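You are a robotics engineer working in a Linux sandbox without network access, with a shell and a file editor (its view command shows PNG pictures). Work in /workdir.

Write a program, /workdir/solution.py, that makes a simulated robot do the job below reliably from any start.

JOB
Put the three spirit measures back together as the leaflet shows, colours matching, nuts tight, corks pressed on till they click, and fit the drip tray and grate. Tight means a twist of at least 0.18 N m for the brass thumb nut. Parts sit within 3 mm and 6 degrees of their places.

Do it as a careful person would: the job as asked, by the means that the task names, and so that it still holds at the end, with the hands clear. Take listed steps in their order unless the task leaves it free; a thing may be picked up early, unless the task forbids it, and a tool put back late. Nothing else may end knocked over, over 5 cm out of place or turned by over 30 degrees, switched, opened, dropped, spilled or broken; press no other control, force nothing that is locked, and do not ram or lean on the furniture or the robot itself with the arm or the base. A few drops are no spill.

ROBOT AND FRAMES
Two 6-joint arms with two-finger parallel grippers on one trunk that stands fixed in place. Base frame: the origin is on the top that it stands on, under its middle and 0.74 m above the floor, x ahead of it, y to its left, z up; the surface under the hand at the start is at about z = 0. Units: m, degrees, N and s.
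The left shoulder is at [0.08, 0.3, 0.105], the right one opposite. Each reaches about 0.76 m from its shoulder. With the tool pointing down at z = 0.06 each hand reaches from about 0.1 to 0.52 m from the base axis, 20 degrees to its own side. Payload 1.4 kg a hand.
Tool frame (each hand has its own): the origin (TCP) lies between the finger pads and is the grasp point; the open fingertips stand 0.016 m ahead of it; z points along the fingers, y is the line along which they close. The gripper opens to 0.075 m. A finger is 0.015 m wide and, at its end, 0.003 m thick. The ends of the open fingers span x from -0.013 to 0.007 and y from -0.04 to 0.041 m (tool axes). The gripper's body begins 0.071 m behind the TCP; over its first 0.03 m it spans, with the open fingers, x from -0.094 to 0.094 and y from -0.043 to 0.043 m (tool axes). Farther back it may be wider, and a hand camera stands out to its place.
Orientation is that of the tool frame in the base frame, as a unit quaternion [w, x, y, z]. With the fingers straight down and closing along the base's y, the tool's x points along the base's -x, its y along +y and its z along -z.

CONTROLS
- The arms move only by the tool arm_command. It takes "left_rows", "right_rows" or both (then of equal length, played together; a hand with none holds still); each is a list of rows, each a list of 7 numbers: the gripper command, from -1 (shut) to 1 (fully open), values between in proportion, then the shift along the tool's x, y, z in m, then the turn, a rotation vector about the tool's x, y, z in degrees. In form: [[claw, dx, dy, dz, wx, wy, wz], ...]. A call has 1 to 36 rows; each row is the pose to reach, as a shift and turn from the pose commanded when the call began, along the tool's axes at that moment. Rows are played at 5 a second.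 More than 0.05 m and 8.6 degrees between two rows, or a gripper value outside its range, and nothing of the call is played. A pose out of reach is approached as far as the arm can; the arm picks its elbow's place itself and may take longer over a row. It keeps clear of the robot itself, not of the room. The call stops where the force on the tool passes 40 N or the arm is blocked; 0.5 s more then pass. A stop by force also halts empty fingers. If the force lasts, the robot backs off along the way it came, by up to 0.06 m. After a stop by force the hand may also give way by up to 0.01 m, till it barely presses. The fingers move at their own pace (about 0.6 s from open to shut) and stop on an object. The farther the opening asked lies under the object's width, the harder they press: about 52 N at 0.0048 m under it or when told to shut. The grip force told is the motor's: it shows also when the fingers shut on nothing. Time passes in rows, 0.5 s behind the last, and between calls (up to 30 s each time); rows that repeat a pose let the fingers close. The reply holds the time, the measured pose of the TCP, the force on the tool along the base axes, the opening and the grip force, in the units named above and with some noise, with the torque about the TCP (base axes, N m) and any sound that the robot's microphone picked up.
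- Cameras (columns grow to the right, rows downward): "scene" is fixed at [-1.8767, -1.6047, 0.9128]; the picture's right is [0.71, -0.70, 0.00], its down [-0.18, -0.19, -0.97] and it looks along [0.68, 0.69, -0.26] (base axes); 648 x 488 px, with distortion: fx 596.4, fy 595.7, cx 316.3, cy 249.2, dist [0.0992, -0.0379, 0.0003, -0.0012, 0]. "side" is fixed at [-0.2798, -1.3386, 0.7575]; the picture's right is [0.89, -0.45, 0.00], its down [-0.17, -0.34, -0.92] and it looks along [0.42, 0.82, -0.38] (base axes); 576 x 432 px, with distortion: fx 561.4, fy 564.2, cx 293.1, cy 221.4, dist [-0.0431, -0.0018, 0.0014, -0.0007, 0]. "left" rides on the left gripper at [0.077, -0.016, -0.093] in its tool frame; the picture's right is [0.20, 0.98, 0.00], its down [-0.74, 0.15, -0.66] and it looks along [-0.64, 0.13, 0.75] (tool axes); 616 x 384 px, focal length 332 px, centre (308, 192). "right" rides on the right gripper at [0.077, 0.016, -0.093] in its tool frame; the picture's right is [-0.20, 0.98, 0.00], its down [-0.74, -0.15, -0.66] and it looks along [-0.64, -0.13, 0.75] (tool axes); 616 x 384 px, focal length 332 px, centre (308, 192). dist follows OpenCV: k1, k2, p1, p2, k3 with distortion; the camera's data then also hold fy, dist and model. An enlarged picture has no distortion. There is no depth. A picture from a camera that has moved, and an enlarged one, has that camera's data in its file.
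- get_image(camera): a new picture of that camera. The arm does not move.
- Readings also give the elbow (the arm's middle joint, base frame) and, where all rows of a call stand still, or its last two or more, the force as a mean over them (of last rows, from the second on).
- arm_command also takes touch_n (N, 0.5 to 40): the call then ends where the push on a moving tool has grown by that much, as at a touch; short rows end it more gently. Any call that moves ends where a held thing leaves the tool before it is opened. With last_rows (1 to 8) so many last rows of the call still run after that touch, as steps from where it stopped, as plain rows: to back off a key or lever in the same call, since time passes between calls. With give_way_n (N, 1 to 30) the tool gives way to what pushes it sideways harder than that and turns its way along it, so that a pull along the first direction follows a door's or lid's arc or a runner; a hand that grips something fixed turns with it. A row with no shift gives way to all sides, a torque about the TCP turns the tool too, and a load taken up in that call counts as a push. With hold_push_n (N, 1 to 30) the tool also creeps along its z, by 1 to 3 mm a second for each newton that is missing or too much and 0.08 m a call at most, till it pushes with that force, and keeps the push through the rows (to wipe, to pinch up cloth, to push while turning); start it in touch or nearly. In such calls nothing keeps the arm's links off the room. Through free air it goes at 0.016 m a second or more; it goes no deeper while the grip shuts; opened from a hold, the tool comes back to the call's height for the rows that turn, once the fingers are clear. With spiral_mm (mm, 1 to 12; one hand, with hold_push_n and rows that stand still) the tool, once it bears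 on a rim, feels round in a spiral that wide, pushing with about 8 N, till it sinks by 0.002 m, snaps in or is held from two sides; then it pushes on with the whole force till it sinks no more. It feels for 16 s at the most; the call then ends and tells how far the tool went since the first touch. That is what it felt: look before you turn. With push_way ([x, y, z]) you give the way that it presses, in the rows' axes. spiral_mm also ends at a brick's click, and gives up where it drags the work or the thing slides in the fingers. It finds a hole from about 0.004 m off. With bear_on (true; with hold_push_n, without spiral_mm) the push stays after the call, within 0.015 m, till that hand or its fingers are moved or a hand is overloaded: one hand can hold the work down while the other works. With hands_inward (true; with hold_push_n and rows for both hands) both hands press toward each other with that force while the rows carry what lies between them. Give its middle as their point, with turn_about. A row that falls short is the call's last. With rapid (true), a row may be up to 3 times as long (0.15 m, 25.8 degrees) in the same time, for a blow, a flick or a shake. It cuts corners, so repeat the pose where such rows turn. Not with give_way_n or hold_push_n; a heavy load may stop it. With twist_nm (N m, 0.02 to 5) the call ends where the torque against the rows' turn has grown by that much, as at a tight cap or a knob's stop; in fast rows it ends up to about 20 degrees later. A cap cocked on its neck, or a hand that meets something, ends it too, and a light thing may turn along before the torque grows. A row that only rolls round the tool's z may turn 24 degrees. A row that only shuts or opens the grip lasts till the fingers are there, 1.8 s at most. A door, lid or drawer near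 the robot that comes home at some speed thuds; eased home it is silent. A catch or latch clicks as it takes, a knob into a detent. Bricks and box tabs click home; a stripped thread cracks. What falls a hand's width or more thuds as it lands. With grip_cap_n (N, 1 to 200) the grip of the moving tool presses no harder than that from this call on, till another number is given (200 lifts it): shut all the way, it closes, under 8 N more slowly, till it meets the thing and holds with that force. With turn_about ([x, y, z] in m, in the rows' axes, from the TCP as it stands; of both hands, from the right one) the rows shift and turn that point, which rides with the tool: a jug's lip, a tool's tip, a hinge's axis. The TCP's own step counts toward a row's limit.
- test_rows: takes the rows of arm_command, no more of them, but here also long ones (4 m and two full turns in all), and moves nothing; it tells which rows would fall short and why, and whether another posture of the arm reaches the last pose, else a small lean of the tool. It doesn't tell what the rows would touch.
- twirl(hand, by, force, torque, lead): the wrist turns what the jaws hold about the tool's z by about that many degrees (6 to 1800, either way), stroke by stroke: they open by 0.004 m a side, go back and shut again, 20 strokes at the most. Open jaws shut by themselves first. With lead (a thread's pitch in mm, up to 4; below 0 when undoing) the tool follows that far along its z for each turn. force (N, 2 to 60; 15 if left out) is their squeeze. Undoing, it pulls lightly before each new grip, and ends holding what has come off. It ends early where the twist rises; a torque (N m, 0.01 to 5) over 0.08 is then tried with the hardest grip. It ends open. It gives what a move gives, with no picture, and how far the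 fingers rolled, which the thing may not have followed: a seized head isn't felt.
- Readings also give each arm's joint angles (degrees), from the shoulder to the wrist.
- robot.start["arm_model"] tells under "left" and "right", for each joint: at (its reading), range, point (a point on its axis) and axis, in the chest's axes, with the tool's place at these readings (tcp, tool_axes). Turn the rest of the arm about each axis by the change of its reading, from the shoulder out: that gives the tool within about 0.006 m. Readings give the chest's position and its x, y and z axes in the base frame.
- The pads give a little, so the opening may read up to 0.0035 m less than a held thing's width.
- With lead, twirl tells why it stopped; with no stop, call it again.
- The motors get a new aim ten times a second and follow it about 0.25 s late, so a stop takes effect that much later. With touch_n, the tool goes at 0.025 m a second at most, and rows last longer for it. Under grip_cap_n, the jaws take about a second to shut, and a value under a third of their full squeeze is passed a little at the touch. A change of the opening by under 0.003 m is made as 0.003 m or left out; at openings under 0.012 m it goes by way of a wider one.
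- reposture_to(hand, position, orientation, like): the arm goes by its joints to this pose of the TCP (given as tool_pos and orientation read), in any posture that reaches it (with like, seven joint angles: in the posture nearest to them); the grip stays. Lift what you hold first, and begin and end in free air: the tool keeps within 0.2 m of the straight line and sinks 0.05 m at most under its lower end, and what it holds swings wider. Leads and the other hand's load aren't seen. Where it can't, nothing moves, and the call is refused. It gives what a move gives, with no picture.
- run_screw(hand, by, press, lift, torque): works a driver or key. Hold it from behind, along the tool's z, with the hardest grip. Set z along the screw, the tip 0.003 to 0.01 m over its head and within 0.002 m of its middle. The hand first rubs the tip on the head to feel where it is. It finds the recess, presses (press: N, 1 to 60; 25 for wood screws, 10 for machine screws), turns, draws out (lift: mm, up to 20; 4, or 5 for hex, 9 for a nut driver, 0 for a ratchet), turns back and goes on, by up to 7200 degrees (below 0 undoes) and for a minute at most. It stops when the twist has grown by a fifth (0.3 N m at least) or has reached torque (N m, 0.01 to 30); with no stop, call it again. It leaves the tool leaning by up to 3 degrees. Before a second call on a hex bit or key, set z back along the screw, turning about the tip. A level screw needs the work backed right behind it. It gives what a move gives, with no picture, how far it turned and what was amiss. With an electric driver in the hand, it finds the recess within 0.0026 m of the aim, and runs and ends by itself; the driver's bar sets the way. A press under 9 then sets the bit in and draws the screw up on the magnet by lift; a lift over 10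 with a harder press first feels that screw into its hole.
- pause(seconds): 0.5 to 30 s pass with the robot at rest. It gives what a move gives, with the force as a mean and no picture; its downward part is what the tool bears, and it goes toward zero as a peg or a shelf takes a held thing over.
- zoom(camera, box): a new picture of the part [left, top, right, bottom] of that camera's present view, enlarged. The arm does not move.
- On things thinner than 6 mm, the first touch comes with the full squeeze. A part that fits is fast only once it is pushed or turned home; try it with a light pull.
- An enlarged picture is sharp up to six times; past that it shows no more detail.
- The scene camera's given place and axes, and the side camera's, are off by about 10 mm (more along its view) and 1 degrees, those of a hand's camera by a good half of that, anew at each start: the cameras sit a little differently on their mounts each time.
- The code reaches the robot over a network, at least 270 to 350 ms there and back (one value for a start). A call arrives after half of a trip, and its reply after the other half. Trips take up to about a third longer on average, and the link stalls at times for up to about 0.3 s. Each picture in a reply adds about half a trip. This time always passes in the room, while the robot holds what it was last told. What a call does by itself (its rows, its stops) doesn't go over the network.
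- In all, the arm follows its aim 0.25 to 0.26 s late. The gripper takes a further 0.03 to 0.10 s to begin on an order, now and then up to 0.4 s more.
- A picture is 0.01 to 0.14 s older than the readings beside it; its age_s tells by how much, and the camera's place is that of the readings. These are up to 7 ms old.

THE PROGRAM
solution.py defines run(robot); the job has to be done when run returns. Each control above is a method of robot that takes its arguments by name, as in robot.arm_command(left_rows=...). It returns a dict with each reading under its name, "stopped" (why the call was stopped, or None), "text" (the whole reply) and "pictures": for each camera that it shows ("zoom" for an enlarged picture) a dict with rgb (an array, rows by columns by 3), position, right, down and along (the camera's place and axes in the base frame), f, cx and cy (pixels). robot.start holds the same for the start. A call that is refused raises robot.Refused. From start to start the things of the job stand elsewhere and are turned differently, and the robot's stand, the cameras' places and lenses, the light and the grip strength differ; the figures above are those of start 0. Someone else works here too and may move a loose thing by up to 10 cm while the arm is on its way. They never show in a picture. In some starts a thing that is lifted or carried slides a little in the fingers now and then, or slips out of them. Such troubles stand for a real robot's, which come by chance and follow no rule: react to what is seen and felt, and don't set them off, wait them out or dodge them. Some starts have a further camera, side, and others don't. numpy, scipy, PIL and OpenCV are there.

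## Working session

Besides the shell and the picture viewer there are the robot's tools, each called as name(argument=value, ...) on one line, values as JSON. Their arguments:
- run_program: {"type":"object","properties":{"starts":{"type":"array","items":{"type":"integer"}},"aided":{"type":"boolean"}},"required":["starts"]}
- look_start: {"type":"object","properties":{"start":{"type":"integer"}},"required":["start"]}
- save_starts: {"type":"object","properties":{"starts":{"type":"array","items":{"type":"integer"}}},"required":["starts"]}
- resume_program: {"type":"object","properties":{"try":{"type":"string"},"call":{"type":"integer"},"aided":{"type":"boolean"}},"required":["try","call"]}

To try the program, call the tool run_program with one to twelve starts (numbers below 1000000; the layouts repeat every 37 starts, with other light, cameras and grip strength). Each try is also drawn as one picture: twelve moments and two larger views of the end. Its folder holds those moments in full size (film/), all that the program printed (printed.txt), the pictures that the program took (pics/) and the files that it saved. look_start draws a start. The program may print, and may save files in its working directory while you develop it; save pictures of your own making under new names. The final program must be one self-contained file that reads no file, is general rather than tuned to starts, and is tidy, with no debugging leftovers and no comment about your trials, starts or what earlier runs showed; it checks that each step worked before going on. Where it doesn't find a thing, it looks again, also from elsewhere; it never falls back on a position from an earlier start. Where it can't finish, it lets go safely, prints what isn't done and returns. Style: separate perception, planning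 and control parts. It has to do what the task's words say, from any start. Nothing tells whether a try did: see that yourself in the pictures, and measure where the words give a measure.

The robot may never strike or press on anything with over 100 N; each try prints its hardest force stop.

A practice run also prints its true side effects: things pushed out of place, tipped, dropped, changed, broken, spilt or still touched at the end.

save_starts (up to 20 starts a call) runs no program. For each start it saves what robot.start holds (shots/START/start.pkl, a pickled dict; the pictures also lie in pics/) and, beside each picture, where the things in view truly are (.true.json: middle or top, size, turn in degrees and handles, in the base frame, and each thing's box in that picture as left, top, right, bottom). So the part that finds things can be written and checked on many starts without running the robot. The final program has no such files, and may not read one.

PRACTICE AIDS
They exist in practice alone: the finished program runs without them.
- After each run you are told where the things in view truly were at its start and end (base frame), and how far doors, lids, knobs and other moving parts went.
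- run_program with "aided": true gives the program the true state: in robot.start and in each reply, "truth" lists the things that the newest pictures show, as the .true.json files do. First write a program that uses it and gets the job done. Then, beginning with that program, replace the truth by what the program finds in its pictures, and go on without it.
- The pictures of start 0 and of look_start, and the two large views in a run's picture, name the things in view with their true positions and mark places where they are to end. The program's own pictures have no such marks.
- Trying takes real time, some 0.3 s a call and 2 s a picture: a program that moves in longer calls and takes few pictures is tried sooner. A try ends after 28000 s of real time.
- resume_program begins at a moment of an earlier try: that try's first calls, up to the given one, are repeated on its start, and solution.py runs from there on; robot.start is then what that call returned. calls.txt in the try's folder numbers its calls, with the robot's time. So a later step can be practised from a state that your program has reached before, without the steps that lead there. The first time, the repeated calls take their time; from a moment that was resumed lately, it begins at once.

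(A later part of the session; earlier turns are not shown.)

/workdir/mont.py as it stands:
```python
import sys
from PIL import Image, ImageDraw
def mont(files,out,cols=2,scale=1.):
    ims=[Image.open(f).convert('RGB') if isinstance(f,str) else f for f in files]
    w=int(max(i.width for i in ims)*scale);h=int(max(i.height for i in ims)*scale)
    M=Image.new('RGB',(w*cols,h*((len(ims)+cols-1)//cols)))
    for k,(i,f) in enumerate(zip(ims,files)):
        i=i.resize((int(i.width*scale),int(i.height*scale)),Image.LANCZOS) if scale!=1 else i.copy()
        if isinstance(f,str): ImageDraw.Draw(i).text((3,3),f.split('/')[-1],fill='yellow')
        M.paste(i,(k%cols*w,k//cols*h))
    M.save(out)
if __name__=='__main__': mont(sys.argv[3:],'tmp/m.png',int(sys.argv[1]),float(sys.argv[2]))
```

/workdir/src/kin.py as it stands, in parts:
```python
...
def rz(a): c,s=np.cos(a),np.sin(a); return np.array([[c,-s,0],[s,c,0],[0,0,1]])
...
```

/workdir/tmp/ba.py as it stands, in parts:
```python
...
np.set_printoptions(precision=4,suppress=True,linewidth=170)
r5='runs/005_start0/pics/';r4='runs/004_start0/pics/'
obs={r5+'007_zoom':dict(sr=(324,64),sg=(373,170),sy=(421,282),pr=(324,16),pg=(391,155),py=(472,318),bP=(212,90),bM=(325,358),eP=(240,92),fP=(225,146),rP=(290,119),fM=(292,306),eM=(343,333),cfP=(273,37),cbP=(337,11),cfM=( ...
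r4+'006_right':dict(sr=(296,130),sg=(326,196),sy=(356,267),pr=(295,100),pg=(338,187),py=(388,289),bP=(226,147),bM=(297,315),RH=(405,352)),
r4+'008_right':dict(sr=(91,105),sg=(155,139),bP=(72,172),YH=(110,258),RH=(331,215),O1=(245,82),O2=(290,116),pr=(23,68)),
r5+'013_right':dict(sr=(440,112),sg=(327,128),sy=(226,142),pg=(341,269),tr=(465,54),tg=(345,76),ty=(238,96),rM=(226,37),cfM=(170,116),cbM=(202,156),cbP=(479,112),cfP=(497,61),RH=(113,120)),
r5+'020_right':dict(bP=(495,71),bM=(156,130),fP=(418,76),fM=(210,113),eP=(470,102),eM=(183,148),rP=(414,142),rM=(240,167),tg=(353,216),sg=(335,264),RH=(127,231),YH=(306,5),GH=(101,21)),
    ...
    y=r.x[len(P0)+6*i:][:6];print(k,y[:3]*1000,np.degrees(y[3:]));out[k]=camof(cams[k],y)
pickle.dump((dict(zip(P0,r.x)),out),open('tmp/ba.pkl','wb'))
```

run_program(starts=[3,7,16,8], aided=true)

```text
start 3: the program ran to its end; ended at 41 s after 28 calls; force stops 0; side effects: none; picture: runs/007_start3/film.png
truly, at the start (base frame, m): orange seal ring middle [0.196, -0.191, 0.004], turned -75.0 degrees; blue float middle [0.163, -0.089, 0.009], turned 62.0 degrees; red-banded sight tube middle [0.129, 0.013, 0.028], turned 4.0 degrees; red measure head middle [0.404, -0.518, 0.01], turned -123.0 degrees; blue float middle [-0.057, -0.042, 0.009], turned -49.0 degrees; green-banded sight tube middle [0.155, 0.098, 0.035], turned 115.0 degrees; green measure head middle [0.371, -0.006, 0.01], turned -5.0 degrees; blue float middle [-0.136, -0.032, 0.009], turned 21.0 degrees; yellow-banded sight tube middle [0.408, 0.094, 0.045], turned 84.0 degrees; yellow measure head middle [0.5, -0.468, 0.01], turned 140.0 degrees; black drip tray middle [0.259, 0.239, 0.009], turned -1.0 degrees; steel drip grate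 middle [0.245, -0.393, 0.013], turned -142.0 degrees; brass thumb nut middle [0.238, -0.28, 0.006], turned 90.0 degrees; bottle cork middle [0.49, -0.152, 0.012], turned -98.0 degrees; brass thumb nut middle [0.57, -0.314, 0.006], turned -118.0 degrees; bottle cork middle [0.563, -0.528, 0.012], turned -99.0 degrees
truly, at the end (base frame, m): orange seal ring middle [0.196, -0.191, 0.004], turned -75.0 degrees; blue float middle [0.163, -0.089, 0.009], turned 62.0 degrees; red-banded sight tube middle [0.129, 0.013, 0.028], turned 4.0 degrees; red measure head middle [0.404, -0.518, 0.01], turned -123.0 degrees; blue float middle [-0.057, -0.042, 0.009], turned -49.0 degrees; green-banded sight tube middle [0.155, 0.098, 0.035], turned 115.0 degrees; green measure head middle [0.371, -0.006, 0.01], turned -5.0 degrees; orange seal ring middle [0.082, 0.145, 0.004], turned -150.0 degrees; blue float middle [-0.136, -0.032, 0.009], turned 21.0 degrees; yellow-banded sight tube middle [0.408, 0.094, 0.045], turned 84.0 degrees; yellow measure head middle [0.5, -0.468, 0.01], turned 140.0 degrees; black drip tray middle [0.259, 0.239, 0.009], turned -1.0 degrees; steel drip grate middle [0.245, -0.393, 0.013], turned -142.0 degrees; brass thumb nut middle [0.238, -0.28, 0.006], turned 90.0 degrees; bottle cork middle [0.49, -0.152, 0.012], turned -98.0 degrees; brass thumb nut middle [0.57, -0.314, 0.006], turned -118.0 degrees

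start 7: the program ran to its end; ended at 39 s after 28 calls; force stops 0; side effects: none; picture: runs/007_start7/film.png
truly, at the start (base frame, m): orange seal ring middle [0.231, 0.296, 0.004], turned -148.0 degrees; red-banded sight tube middle [0.448, 0.468, 0.028], turned -79.0 degrees; red measure head middle [0.069, -0.156, 0.01], turned -2.0 degrees; blue float middle [-0.027, 0.322, 0.009], turned 74.0 degrees; green-banded sight tube middle [0.183, 0.553, 0.035], turned -167.0 degrees; green measure head middle [0.441, 0.056, 0.01], turned -88.0 degrees; orange seal ring middle [0.121, 0.209, 0.004], turned -2.0 degrees; yellow-banded sight tube middle [0.361, 0.406, 0.045], turned 82.0 degrees; yellow measure head middle [0.322, -0.138, 0.01], turned -74.0 degrees; black drip tray middle [0.487, 0.23, 0.009], turned 129.0 degrees; steel drip grate middle [0.398, -0.094, 0.013], turned -95.0 degrees; brass thumb nut middle [0.459, -0.326, 0.006], turned -116.0 degrees; bottle cork middle [0.082, 0.017, 0.012], turned -77.0 degrees; brass thumb nut middle [0.37, -0.34, 0.006], turned -126.0 degrees; bottle cork middle [0.219, -0.1, 0.012], turned -76.0 degrees; brass thumb nut middle [0.373, -0.255, 0.006], turned 167.0 degrees
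truly, at the end (base frame, m): orange seal ring middle [0.231, 0.296, 0.004], turned -148.0 degrees; red-banded sight tube middle [0.448, 0.468, 0.028], turned -79.0 degrees; red measure head middle [0.069, -0.156, 0.01], turned -2.0 degrees; orange seal ring middle [0.07, 0.083, 0.004], turned 86.0 degrees; blue float middle [-0.027, 0.322, 0.009], turned 74.0 degrees; green-banded sight tube middle [0.183, 0.553, 0.035], turned -167.0 degrees; green measure head middle [0.441, 0.056, 0.01], turned -88.0 degrees; orange seal ring middle [0.121, 0.209, 0.004], turned -2.0 degrees; yellow-banded sight tube middle [0.361, 0.406, 0.045], turned 82.0 degrees; yellow measure head middle [0.322, -0.138, 0.01], turned -74.0 degrees; black drip tray middle [0.487, 0.23, 0.009], turned 129.0 degrees; steel drip grate middle [0.398, -0.094, 0.013], turned -95.0 degrees; brass thumb nut middle [0.459, -0.326, 0.006], turned -116.0 degrees; bottle cork middle [0.082, 0.017, 0.012], turned -77.0 degrees; brass thumb nut middle [0.37, -0.34, 0.006], turned -126.0 degrees; bottle cork middle [0.219, -0.1, 0.012], turned -76.0 degrees

start 16: the program ran to its end; ended at 40 s after 28 calls; force stops 0; side effects: none; picture: runs/007_start16/film.png
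truly, at the start (base frame, m): orange seal ring middle [0.408, 0.345, 0.004], turned -38.0 degrees; red-banded sight tube middle [0.595, 0.242, 0.028], turned 97.0 degrees; red measure head middle [0.392, -0.309, 0.01], turned 123.0 degrees; orange seal ring middle [0.333, 0.447, 0.004], turned 56.0 degrees; blue float middle [0.522, 0.102, 0.009], turned 73.0 degrees; green-banded sight tube middle [0.292, 0.571, 0.035], turned 176.0 degrees; green measure head middle [0.154, 0.042, 0.01], turned -47.0 degrees; orange seal ring middle [0.173, 0.241, 0.004], turned 117.0 degrees; blue float middle [0.299, 0.366, 0.009], turned -143.0 degrees; yellow-banded sight tube middle [0.467, 0.151, 0.045], turned 2.0 degrees; yellow measure head middle [0.101, -0.088, 0.01], turned 137.0 degrees; black drip tray middle [0.505, 0.531, 0.009], turned 97.0 degrees; steel drip grate middle [0.443, -0.119, 0.013], turned -93.0 degrees; brass thumb nut middle [0.299, -0.052, 0.006], turned 135.0 degrees; bottle cork middle [0.502, -0.038, 0.012], turned 100.0 degrees; bottle cork middle [0.348, -0.039, 0.012], turned 1.0 degrees
truly, at the end (base frame, m): orange seal ring middle [0.408, 0.345, 0.004], turned -38.0 degrees; red-banded sight tube middle [0.595, 0.242, 0.028], turned 97.0 degrees; red measure head middle [0.392, -0.309, 0.01], turned 123.0 degrees; orange seal ring middle [0.333, 0.447, 0.004], turned 56.0 degrees; green-banded sight tube middle [0.292, 0.571, 0.035], turned 176.0 degrees; green measure head middle [0.154, 0.042, 0.01], turned -47.0 degrees; orange seal ring middle [0.173, 0.241, 0.004], turned 117.0 degrees; blue float middle [0.299, 0.366, 0.009], turned -143.0 degrees; yellow-banded sight tube middle [0.467, 0.151, 0.045], turned 2.0 degrees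; yellow measure head middle [0.101, -0.088, 0.01], turned 137.0 degrees; black drip tray middle [0.505, 0.531, 0.009], turned 97.0 degrees; steel drip grate middle [0.443, -0.119, 0.013], turned -93.0 degrees; brass thumb nut middle [0.299, -0.052, 0.006], turned 135.0 degrees; bottle cork middle [0.502, -0.038, 0.012], turned 100.0 degrees; bottle cork middle [0.348, -0.039, 0.012], turned 1.0 degrees; brass thumb nut middle [0.245, -0.049, 0.006], turned -31.0 degrees

start 8: the program ran to its end; ended at 39 s after 28 calls; force stops 0; side effects: none; picture: runs/007_start8/film.png
truly, at the start (base frame, m): orange seal ring middle [0.404, 0.048, 0.004], turned 142.0 degrees; red-banded sight tube middle [0.144, 0.117, 0.028], turned -65.0 degrees; red measure head middle [0.26, -0.379, 0.01], turned -123.0 degrees; orange seal ring middle [0.075, -0.142, 0.004], turned -122.0 degrees; blue float middle [0.17, -0.07, 0.009], turned 38.0 degrees; green-banded sight tube middle [0.437, -0.089, 0.035], turned 136.0 degrees; green measure head middle [0.18, -0.433, 0.01], turned -179.0 degrees; orange seal ring middle [0.54, -0.011, 0.004], turned 91.0 degrees; yellow-banded sight tube middle [0.227, 0.1, 0.045], turned -48.0 degrees; yellow measure head middle [0.368, -0.363, 0.01], turned 90.0 degrees; black drip tray middle [0.346, 0.213, 0.009], turned -113.0 degrees; steel drip grate middle [0.427, -0.543, 0.013], turned 116.0 degrees; brass thumb nut middle [0.167, -0.131, 0.006], turned -82.0 degrees; brass thumb nut middle [0.497, -0.254, 0.006], turned 16.0 degrees; bottle cork middle [0.433, -0.163, 0.012], turned -46.0 degrees; brass thumb nut middle [0.493, -0.369, 0.006], turned -151.0 degrees
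truly, at the end (base frame, m): orange seal ring middle [0.404, 0.048, 0.004], turned 142.0 degrees; red-banded sight tube middle [0.144, 0.117, 0.028], turned -65.0 degrees; red measure head middle [0.26, -0.379, 0.01], turned -123.0 degrees; orange seal ring middle [0.075, -0.142, 0.004], turned -122.0 degrees; blue float middle [0.17, -0.07, 0.009], turned 38.0 degrees; green measure head middle [0.18, -0.433, 0.01], turned -179.0 degrees; blue float middle [0.468, 0.0, 0.009], turned 103.0 degrees; yellow-banded sight tube middle [0.227, 0.1, 0.045], turned -48.0 degrees; yellow measure head middle [0.368, -0.363, 0.01], turned 90.0 degrees; black drip tray middle [0.346, 0.213, 0.009], turned -113.0 degrees; steel drip grate middle [0.427, -0.543, 0.013], turned 116.0 degrees; bottle cork middle [0.198, -0.232, 0.012], turned 170.0 degrees; brass thumb nut middle [0.497, -0.254, 0.006], turned 16.0 degrees; brass thumb nut middle [0.493, -0.369, 0.006], turned -151.0 degrees
```

```bash
cd /workdir; python3 mont.py 4 .75 $(ls runs/007_start3/pics/*{right,left}.png | grep -v 000_)
```

```text
(no output)
```

View /workdir/tmp/m.png

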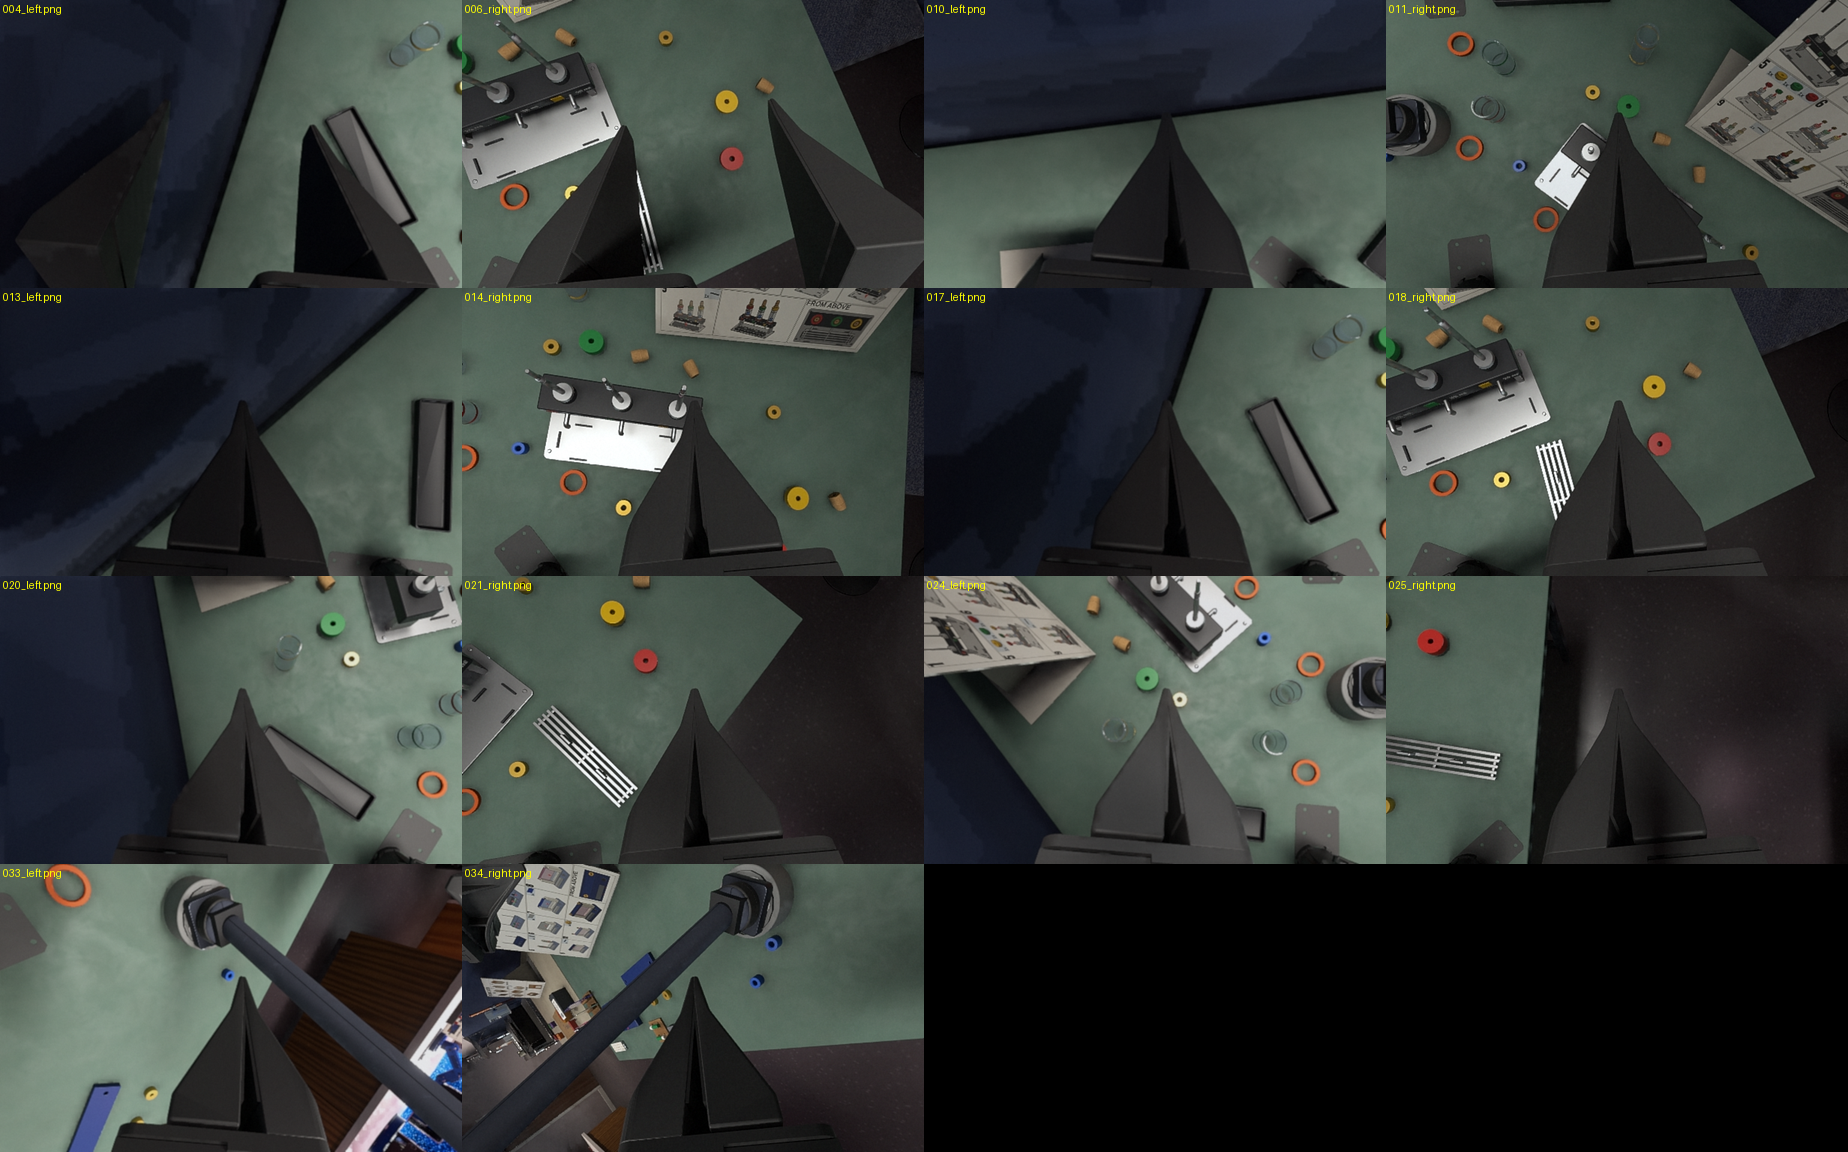

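```bash
cd /workdir
cat > src/track.py <<'E'
import cv2


def unit(v):
    v = np.asarray(v, float)
    return v / (np.linalg.norm(v, axis=-1, keepdims=True) + 1e-12)


class Pose:
    """A rigid transform: p is the origin, the columns of R are the axes."""

    def __init__(self, p=(0, 0, 0), R=None):
        self.p = np.array(p, float)
        self.R = np.eye(3) if R is None else np.array(R, float)

    def __matmul__(self, other):
        if isinstance(other, Pose):
            return Pose(self.p + self.R @ other.p, self.R @ other.R)
        return np.asarray(other, float) @ self.R.T + self.p

    def inv(self):
        return Pose(-self.R.T @ self.p, self.R.T)

    def shifted(self, d):
        return Pose(self.p + d, self.R)

    def nudged(self, x, pivot):
        """Shifted by x[:3] and turned by the rotation vector x[3:] about the pivot."""
        turn = Rot.from_rotvec(x[3:]).as_matrix()
        return Pose(pivot + turn @ (self.p - pivot) + x[:3], turn @ self.R)

    def offset_from(self, other, pivot):
        """The x for which other.nudged(x, pivot) is this pose."""
        turn = self.R @ other.R.T
        return np.r_[self.p - pivot - turn @ (other.p - pivot), Rot.from_matrix(turn).as_rotvec()]


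class Shape:
    """Edge samples of a rigid thing, and the solids that may hide them."""

    def __init__(self):
        self.rows = np.zeros((0, 8))    # point, tangent, signed radius of a rounded edge, weight
        self.boxes = []                 # low corner, high corner
        self.posts = []                 # x, y, radius, bottom, top

    def _add(self, points, tangents, radius, weight):
        ones = np.ones((len(points), 1))
        self.rows = np.vstack([self.rows, np.hstack([points, tangents * ones, radius * ones, weight * ones])])

    def line(self, a, b, radius=0.0, step=0.003, weight=1.0):
        a, b = np.array(a, float), np.array(b, float)
        n = max(2, round(np.linalg.norm(b - a) / step))
        points = a + np.outer((np.arange(n) + 0.5) / n, b - a)
        for r in (radius, -radius) if radius else (0.0,):
            self._add(points, unit(b - a), r, weight)

    def outline(self, corners, **options):
        for a, b in zip(corners, np.roll(corners, 1, axis=0)):
            self.line(a, b, **options)

    def circle(self, radius, z, x=0.0, y=0.0, step=0.002, weight=1.0):
        t = np.linspace(0, 2 * np.pi, max(12, round(2 * np.pi * radius / step)), endpoint=False)
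        self._add(np.c_[x + radius * np.cos(t), y + radius * np.sin(t), z + 0 * t],
                  np.c_[-np.sin(t), np.cos(t), 0 * t], 0.0, weight)

    def cylinder(self, radius, bottom, top, x=0.0, y=0.0, step=0.002, rims=(1, 1), weight=1.0):
        self.line((x, y, bottom), (x, y, top), radius, step, weight)
        for z, rim in zip((bottom, top), rims):
            if rim:
                self.circle(radius, z, x, y, step, weight * rim)
        self.posts.append((x, y, radius, bottom, top))

    def box(self, low, high, rounding=0.0, step=0.003, weight=1.0):
        ends = np.array([np.add(low, rounding), np.subtract(high, rounding)])
        for axis in range(3):
            if weight and ends[1, axis] - ends[0, axis] > step:
                for i, j in ((0, 0), (0, 1), (1, 0), (1, 1)):
                    a = np.empty(3)
                    a[axis], a[axis - 1], a[axis - 2] = ends[0, axis], ends[i, axis - 1], ends[j, axis - 2]
                    b = a.copy()
                    b[axis] = ends[1, axis]
                    self.line(a, b, rounding, step, weight)
        self.boxes.append((np.add(low, 0.3 * rounding), np.subtract(high, 0.3 * rounding)))

    def include(self, other, at, weight=1.0):
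        rows = other.rows.copy()
        rows[:, :3] += at
        rows[:, 7] *= weight
        self.rows = np.vstack([self.rows, rows[rows[:, 7] > 0]])
        self.boxes += [(low + at, high + at) for low, high in other.boxes]
        self.posts += [(x + at[0], y + at[1], r, z0 + at[2], z1 + at[2]) for x, y, r, z0, z1 in other.posts]

    def edges(self, eye):
        """Where the samples lie as seen from the eye: rounded edges move out to their silhouette."""
        points, tangents, radius = self.rows[:, :3], self.rows[:, 3:6], self.rows[:, 6:7]
        across = np.cross(tangents, points - eye)
        distance = np.linalg.norm(across, axis=1, keepdims=True) + 1e-9
        sine = np.clip(radius / distance, -0.9, 0.9)
        across /= distance
        return points + radius * (across * np.sqrt(1 - sine ** 2) + np.cross(tangents, across) * sine)

    def hides(self, points, eye, slack=0.0003):
        """Which of the points the solids hide from the eye."""
        ray = eye - points
        ray[np.abs(ray) < 1e-9] = 1e-9
        hidden = np.zeros(len(points), bool)
        for low, high in self.boxes:
            t0, t1 = (low + slack - points) / ray, (high - slack - points) / ray
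            hidden |= np.minimum(t0, t1).max(1).clip(0) < np.maximum(t0, t1).min(1).clip(None, 1)
        flat = (ray[:, :2] ** 2).sum(1)
        for x, y, radius, bottom, top in self.posts:
            rel = points[:, :2] - (x, y)
            middle = -(rel * ray[:, :2]).sum(1) / flat
            half = np.sqrt(np.maximum(middle ** 2 - ((rel ** 2).sum(1) - (radius - slack) ** 2) / flat, 0))
            t0, t1 = (bottom + slack - points[:, 2]) / ray[:, 2], (top - slack - points[:, 2]) / ray[:, 2]
            hidden |= (np.maximum(middle - half, np.minimum(t0, t1)).clip(0)
                       < np.minimum(middle + half, np.maximum(t0, t1)).clip(None, 1))
        return hidden


class Picture:
    """One picture with its lens; 'camera' is the camera's pose in whichever frame the caller works in."""

    def __init__(self, data, camera):
        self.rgb = np.asarray(data['rgb'])[:, :, :3]
        self.f, self.centre = data['f'], np.array([data['cx'], data['cy']]) - 0.5
        self.size = np.array(self.rgb.shape[1::-1])
        self.camera = camera
        self.blocked = np.zeros(self.rgb.shape[:2], np.uint8)
        self.tone = np.log(cv2.GaussianBlur(self.rgb.astype(np.float32), (0, 0), 0.7) + 20)

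    def project(self, points):
        local = self.camera.inv() @ points
        depth = np.maximum(local[..., 2:], 1e-3)
        return self.centre + self.f * local[..., :2] / depth

    def ray(self, pixels):
        xy = (np.asarray(pixels, float) - self.centre) / self.f
        return np.concatenate([xy, np.ones(xy.shape[:-1] + (1,))], axis=-1) @ self.camera.R.T

    def on_level(self, pixels, z):
        ray = self.ray(pixels)
        return self.camera.p + ray * ((z - self.camera.p[2]) / ray[..., 2:])

    def shows(self, pixels, border=3):
        """Which of the pixels lie in the picture and clear of the hand."""
        inside = ((pixels >= border) & (pixels <= self.size - 1 - border)).all(-1)
        u, v = np.clip(pixels, 0, self.size - 1).round().astype(int).T
        return inside & (self.blocked[v, u].T == 0)

    def block(self, points, grow=0.0):
        """Marks the outline of a convex body, given by its corners, as hidden."""
        local = self.camera.inv() @ points
        local = local[local[:, 2] > 0.005]
        if len(local) > 2:
            pixels = np.clip(self.centre + self.f * local[:, :2] / local[:, 2:], -2e4, 2e4)
            hull = cv2.convexHull(pixels.round().astype(np.int32))
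            cv2.fillConvexPoly(self.blocked, hull, 1)
            cv2.polylines(self.blocked, [hull], True, 1, 3 + round(2 * grow * self.f / local[:, 2].mean()))

    def sample(self, image, pixels):
        pixels = pixels.astype(np.float32)
        return cv2.remap(image, pixels[..., 0], pixels[..., 1], cv2.INTER_LINEAR, borderMode=cv2.BORDER_REPLICATE)

    def edge_strength(self, pixels, normals, reach):
        """Contrast across each sample's edge at whole steps from -reach to reach along its normal."""
        steps = np.arange(-reach - 1, reach + 2)[None, :, None]
        line = pixels[:, None] + steps * normals[:, None]
        along = normals[:, None, ::-1] * (1.3, -1.3)
        profile = sum(self.sample(self.tone, line + k * along) for k in (-1, 0, 1)) / 3
        strength = np.linalg.norm(profile[:, 2:] - profile[:, :-2], axis=2) / 2
        return strength * self.shows(line[:, 1:-1].reshape(-1, 2), 1).reshape(strength.shape)

    def view_of(self, shape, pose):
        """The visible edge samples of a shape: indices, points, pixels and unit normals in the picture."""
        eye = pose.inv() @ self.camera.p
        local = shape.edges(eye)
        points = pose @ local
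        pixels = self.project(points)
        index = np.flatnonzero(self.shows(pixels) & ((points - self.camera.p) @ self.camera.R[:, 2] > 0.02))
        index = index[~shape.hides(local[index], eye)]
        tangents = unit(self.project(points[index] + 1e-4 * shape.rows[index, 3:6] @ pose.R.T) - pixels[index])
        return index, points[index], pixels[index], tangents[:, ::-1] * (1, -1)


EDGE_CONTRAST = 0.05        # change of log colour per pixel that counts as half an edge


def best_shift(picture, shape, pose, reach):
    """The pose, moved across the view by up to reach (m), at which the shape's edges fit the picture best."""
    index, points, pixels, normals = picture.view_of(shape, pose)
    if len(index) < 8:
        return pose
    depth = np.median((points - picture.camera.p) @ picture.camera.R[:, 2])
    span = reach * picture.f / depth
    scale = min(1.0, 24 / span)
    tone = cv2.resize(picture.tone, None, fx=scale, fy=scale, interpolation=cv2.INTER_AREA)
    clear = cv2.resize(picture.blocked.astype(np.float32), tone.shape[1::-1], interpolation=cv2.INTER_AREA) == 0
    gx, gy = cv2.Sobel(tone, -1, 1, 0) / 8, cv2.Sobel(tone, -1, 0, 1) / 8
    k = int(span * scale) + 1
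    maps = []
    for angle in np.arange(8) * np.pi / 8:
        across = np.linalg.norm(gx * np.cos(angle) + gy * np.sin(angle), axis=2)
        along = np.linalg.norm(gy * np.cos(angle) - gx * np.sin(angle), axis=2)
        strength = np.maximum(across - along, 0).astype(np.float32)
        strength = np.where(clear, strength / (strength + EDGE_CONTRAST), 0.15).astype(np.float32)
        maps.append(np.pad(cv2.GaussianBlur(strength, (0, 0), 1.0), k + 1, constant_values=0.15))
    bins = np.round(np.arctan2(normals[:, 1], normals[:, 0]) * 8 / np.pi).astype(int) % 8
    score = np.zeros((2 * k + 1, 2 * k + 1))
    for (u, v), b, w in zip(((pixels + 0.5) * scale + 0.5).round().astype(int), bins, shape.rows[index, 7]):
        score += w * maps[b][v:v + 2 * k + 1, u:u + 2 * k + 1]
    dv, du = np.mgrid[-k:k + 1, -k:k + 1]
    best = np.argmax(score * (1 - 0.1 * (du ** 2 + dv ** 2) / k ** 2))
    return pose.shifted(picture.camera.R[:, :2] @ [du.flat[best], dv.flat[best]] * depth / picture.f / scale)


def match_edges(picture, shape, pose, blur):
    """Pairs each visible sample with the picture's likeliest edge within about 'blur' pixels."""
    index, points, pixels, normals = picture.view_of(shape, pose)
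    if not len(index):
        return index, points, pixels, normals, np.zeros(0), np.zeros(0)
    reach = int(2.5 * blur) + 2
    strength = picture.edge_strength(pixels, normals, reach)
    before, here, after = strength[:, :-2], strength[:, 1:-1], strength[:, 2:]
    peak = (here >= before) & (here > after) & (before > 0) & (after > 0)
    offsets = np.arange(1 - reach, reach) + 0.5 * (before - after) / np.minimum(before + after - 2 * here, -1e-6)
    odds = peak * here ** 2 / (here ** 2 + EDGE_CONTRAST ** 2) * np.exp(-0.5 * (np.where(peak, offsets, 0) / blur) ** 2)
    best = (np.arange(len(index)), odds.argmax(1))
    return index, points, pixels, normals, np.where(odds[best] > 0, offsets[best], 0), odds[best]


class Fit:
    """A fitted pose, what the pictures alone tell about it, and the share of the shape's edges that were found."""

    def __init__(self, pose, pivot, information, support, count):
        self.pose, self.pivot, self.information, self.support, self.count = pose, pivot, information, support, count


def fit_shape(pictures, shape, guess, spread, pivot=None, reach=0.0, start=None, blur=0.0015):
    """Fits a shape's pose to pictures. The guess holds within 'spread' (six deviations or their covariance)."""
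    pivot = guess.p if pivot is None else pivot
    spread = np.asarray(spread, float)
    prior = np.linalg.inv(spread if spread.ndim == 2 else np.diag(spread ** 2))
    pose = start or guess
    if reach:
        pose = best_shift(pictures[0], shape, pose, reach)
    for share in (1, 1, 0.7, 0.5, 0.35, 0.25, 0.15, 0, 0, 0):
        information, pull, found, total, count = np.zeros((6, 6)), np.zeros(6), 0.0, 1e-9, 0
        for picture in pictures:
            pixel = np.linalg.norm(pivot - picture.camera.p) / picture.f
            width = max(share * blur / pixel, 0.00025 / pixel, 1.0)
            index, points, pixels, normals, offsets, odds = match_edges(picture, shape, pose, width)
            local = picture.camera.inv() @ points
            slope = np.c_[normals, -(normals * local[:, :2]).sum(1) / local[:, 2]] * picture.f / local[:, 2:]
            slope = slope @ picture.camera.R.T
            jacobian = np.c_[slope, np.cross(points - pivot, slope)]
            weight = odds * shape.rows[index, 7]
            information += jacobian.T @ (jacobian * weight[:, None]) / (2 * width) ** 2
            pull += jacobian.T @ (weight * offsets) / (2 * width) ** 2
            found, total, count = found + weight.sum(), total + shape.rows[index, 7].sum(), count + len(index)
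        step = np.linalg.solve(information + prior, pull - prior @ pose.offset_from(guess, pivot))
        pose = pose.nudged(step, pivot)
    return Fit(pose, pivot, information, found / total, count)
E
cat > devlib.py <<'E'
import json,pickle,glob,sys,os
import numpy as np
from PIL import Image
from mont import mont
np.set_printoptions(precision=4,suppress=True,linewidth=170)
def loadpic(path):
    path=path[:-4] if path.endswith('.png') else path
    d=json.load(open(path+'.json')); d['rgb']=np.array(Image.open(path+'.png').convert('RGB')); return d
def ortho(M):
    U,_,V=np.linalg.svd(M); return U@V
def overlay(pic,items,k=1):
    import cv2
    im=np.clip((pic.rgb/255.)**.7*255,0,255).astype(np.uint8); im=cv2.resize(im,None,fx=k,fy=k,interpolation=cv2.INTER_CUBIC)
    im[cv2.resize(pic.blocked,im.shape[1::-1],interpolation=cv2.INTER_NEAREST)>0,2]+=25
    for n,(shape,pose) in enumerate(items):
        idx,pts,px,nr=pic.view_of(shape,pose)
        for u,v in (px+.5)*k-.5: im[max(0,int(round(v))):int(round(v))+1+(k>1),max(0,int(round(u))):int(round(u))+1+(k>1)]=[(255,0,255),(0,255,255),(255,255,0)][n%3]
    return Image.fromarray(im)
E
cat > tmp/stfit.py <<'E'
import sys;sys.path.insert(0,'.')
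exec(open('src/kin.py').read());exec(open('src/track.py').read())
from devlib import *
from scipy.optimize import least_squares
P0=dict(px0=-.1015,px1=.040,py=.136,pz=.004,bx=.0266,by=.1235,bz0=.052,bz1=.076,br=.002,sr=.0157,sz=.087,sr2=.0137,sz2=.089,rr=.004,pr=.003,zr=.186,zg=.200,zy=.220,pl=.022,tl=.01,
  ty=.019,tw=.0075,tz=.0646,th=.006,ex=-.0698,ey=.113,fx=-.0995,fy=.075,rx=-.0386,ry=.075,rl=.014,rw=.0015,rz=.0075,spx=-.05,spz=.06,spr=.0035)
def station(p):
    g=type('o',(),p);s=Shape()
    s.box((g.px0,-g.py,0),(g.px1,g.py,g.pz),weight=0)
    for a,b in(((g.px0,-g.py+.008),(g.px0,g.py-.008)),((g.px1,-g.py+.008),(g.px1,g.py-.008)),((g.px0+.008,g.py),(g.px1-.008,g.py)),((g.px0+.008,-g.py),(g.px1-.008,-g.py))):
        s.line((*a,g.pz),(*b,g.pz),step=(np.hypot(a[0]-b[0],a[1]-b[1]))/40)
    s.box((-g.bx,-g.by,g.bz0),(g.bx,g.by,g.bz1),g.br,step=.0041)
    for y,z in((.085,g.zr),(0,g.zg),(-.085,g.zy)):
        s.line((0,y,g.bz1),(0,y,g.sz),g.sr,step=(g.sz-g.bz1)/5);s.posts.append((0,y,g.sr,g.bz1,g.sz));s.posts.append((0,y,g.sr2,g.bz1,g.sz2))
        s.circle(g.sr,g.bz1,0,y,step=g.sr/7,weight=.5);s.circle(g.sr,g.sz,0,y,step=g.sr/7);s.circle(g.sr2,g.sz2,0,y,step=g.sr2/7)
        s.cylinder(g.rr,g.sz2,z-g.pl,0,y,step=(z-g.pl-g.sz2)/30,rims=(0,0));s.line((0,y,z-g.pl),(0,y,z),g.pr,step=g.pl/10);s.posts.append((0,y,g.pr,z-g.pl,z));s.circle(g.pr,z,0,y,step=g.pr/3)
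        for c,w,h in[((y+g.ty,g.tz),g.tw,g.th)]:
            cs=[(-g.bx-.0005,c[0]+i*w,c[1]+j*h) for i,j in((1,1),(1,-1),(-1,-1),(-1,1))]
            for a,b in zip(cs,cs[1:]+cs[:1]): s.line(a,b,step=np.linalg.norm(np.subtract(a,b))/6)
        s.line((-g.bx,y,g.spz),(g.spx+.004,y,g.spz),g.spr,step=(-g.bx-g.spx-.004)/6)
    for k in(1,-1):
        s.box((-.02,k*.11-.008,0),(.02,k*.11+.008,g.bz0),weight=0)
        for x,y,l,w in((g.ex,g.ey,g.rl,g.rw),(g.fx,g.fy,g.rw,g.rl),(g.rx,g.ry,g.rw,g.rl)):
            s.box((x-l,k*y-w,g.pz),(x+l,k*y+w,g.rz),step=g.rl/3)
    return s
if __name__=='__main__':
    p0,cams=pickle.load(open('tmp/ba.pkl','rb'));ST=Pose([p0['X'],p0['Y'],0],rz(p0['yaw']))
    r5='runs/005_start0/pics/';r4='runs/004_start0/pics/'
    groups={r5+'007_zoom':[r5+'008_zoom',r5+'009_zoom',r5+'006_right'],r5+'013_right':[r5+'015_zoom',r5+'017_zoom',r5+'014_zoom']}
    FT=[np.array(x) for x in([(228,172),(243,190),(256,384),(88,384),(110,340),(175,265)],[(418,140),(412,160),(470,384),(616,384),(616,290),(500,215)])]
    G=[]
    for k,(C,R) in cams.items():
        ps=[]
        for f in[k]+groups.get(k,[]):
            pic=Picture(loadpic(f),Pose(C,ortho(R)))
            for poly in FT: pic.block(pic.camera@(np.c_[(poly-[308,192])/331.5,np.ones(len(poly))]*.1),.002)
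            ps.append(pic)
        G.append([ps,ST])
    p=dict(P0);names=list(p)
    for it in range(6):
        sh=station(p)
        for g in G: f=fit_shape(g[0],sh,g[1],[.01]*3+[.05]*3,pivot=ST@np.array([0,0,.08]),blur=.001);g[1]=f.pose
        M=[]
        for gi,(ps,pose) in enumerate(G):
            for pic in ps:
                w=max(1,[.001,.0008,.0006,.0004,.0003,.0003][it]*pic.f/np.linalg.norm(ST.p+[0,0,.08]-pic.camera.p))
                idx,pts,px,nr,off,odds=match_edges(pic,sh,pose,w);M.append((gi,pic,idx,px+nr*off[:,None],nr,np.sqrt(odds)))
        def res(x):
            s=station(dict(zip(names,x)));out=[(x[:len(names)]-list(P0.values()))/.003]
            assert len(s.rows)==len(sh.rows)
            for gi,pic,idx,t,nr,w in M:
                pose=G[gi][1].nudged(x[len(names)+6*gi:][:6],ST.p)
                out.append(((pic.project(pose@s.edges(pose.inv()@pic.camera.p)[idx])-t)*nr).sum(1)*w)
            return np.concatenate(out)
        r=least_squares(res,np.r_[list(p.values()),np.zeros(6*len(G))],x_scale=.001,loss='soft_l1',max_nfev=4,diff_step=None)
        p=dict(zip(names,r.x))
        for gi,g in enumerate(G): g[1]=g[1].nudged(r.x[len(names)+6*gi:][:6],ST.p)
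        print(it,np.sqrt(np.mean(r.fun**2)))
    print({k:round(float(v)*1000,2) for k,v in p.items()})
    sh=station(p)
    mont([overlay(G[i][0][j],[(sh,G[i][1])],1) for i,j in((0,1),(3,0),(3,1),(3,2),(6,0),(7,0))],'tmp/m.png',2)
E
time python3 tmp/stfit.py
```

```text
0 0.6662784667273363
1 0.5961876050411253
2 0.5518089180953915
3 0.5074287596846863
4 0.5014828555769658
5 0.4999656355354812
{'px0': -102.35, 'px1': 38.83, 'py': 134.75, 'pz': 4.15, 'bx': 27.0, 'by': 124.06, 'bz0': 51.39, 'bz1': 75.36, 'br': 2.2, 'sr': 14.88, 'sz': 85.39, 'sr2': 14.36, 'sz2': 90.8, 'rr': 3.85, 'pr': 2.69, 'zr': 187.47, 'zg': 200.48, 'zy': 220.7, 'pl': 22.02, 'tl': 10.0, 'ty': 18.89, 'tw': 8.22, 'tz': 64.38, 'th': 7.55, 'ex': -69.69, 'ey': 113.76, 'fx': -100.12, 'fy': 75.0, 'rx': -38.69, 'ry': 74.99, 'rl': 13.96, 'rw': 1.89, 'rz': 4.77, 'spx': -50.02, 'spz': 60.74, 'spr': 3.77}
real	0m16.877s
user	0m20.620s
sys	0m0.217s
```

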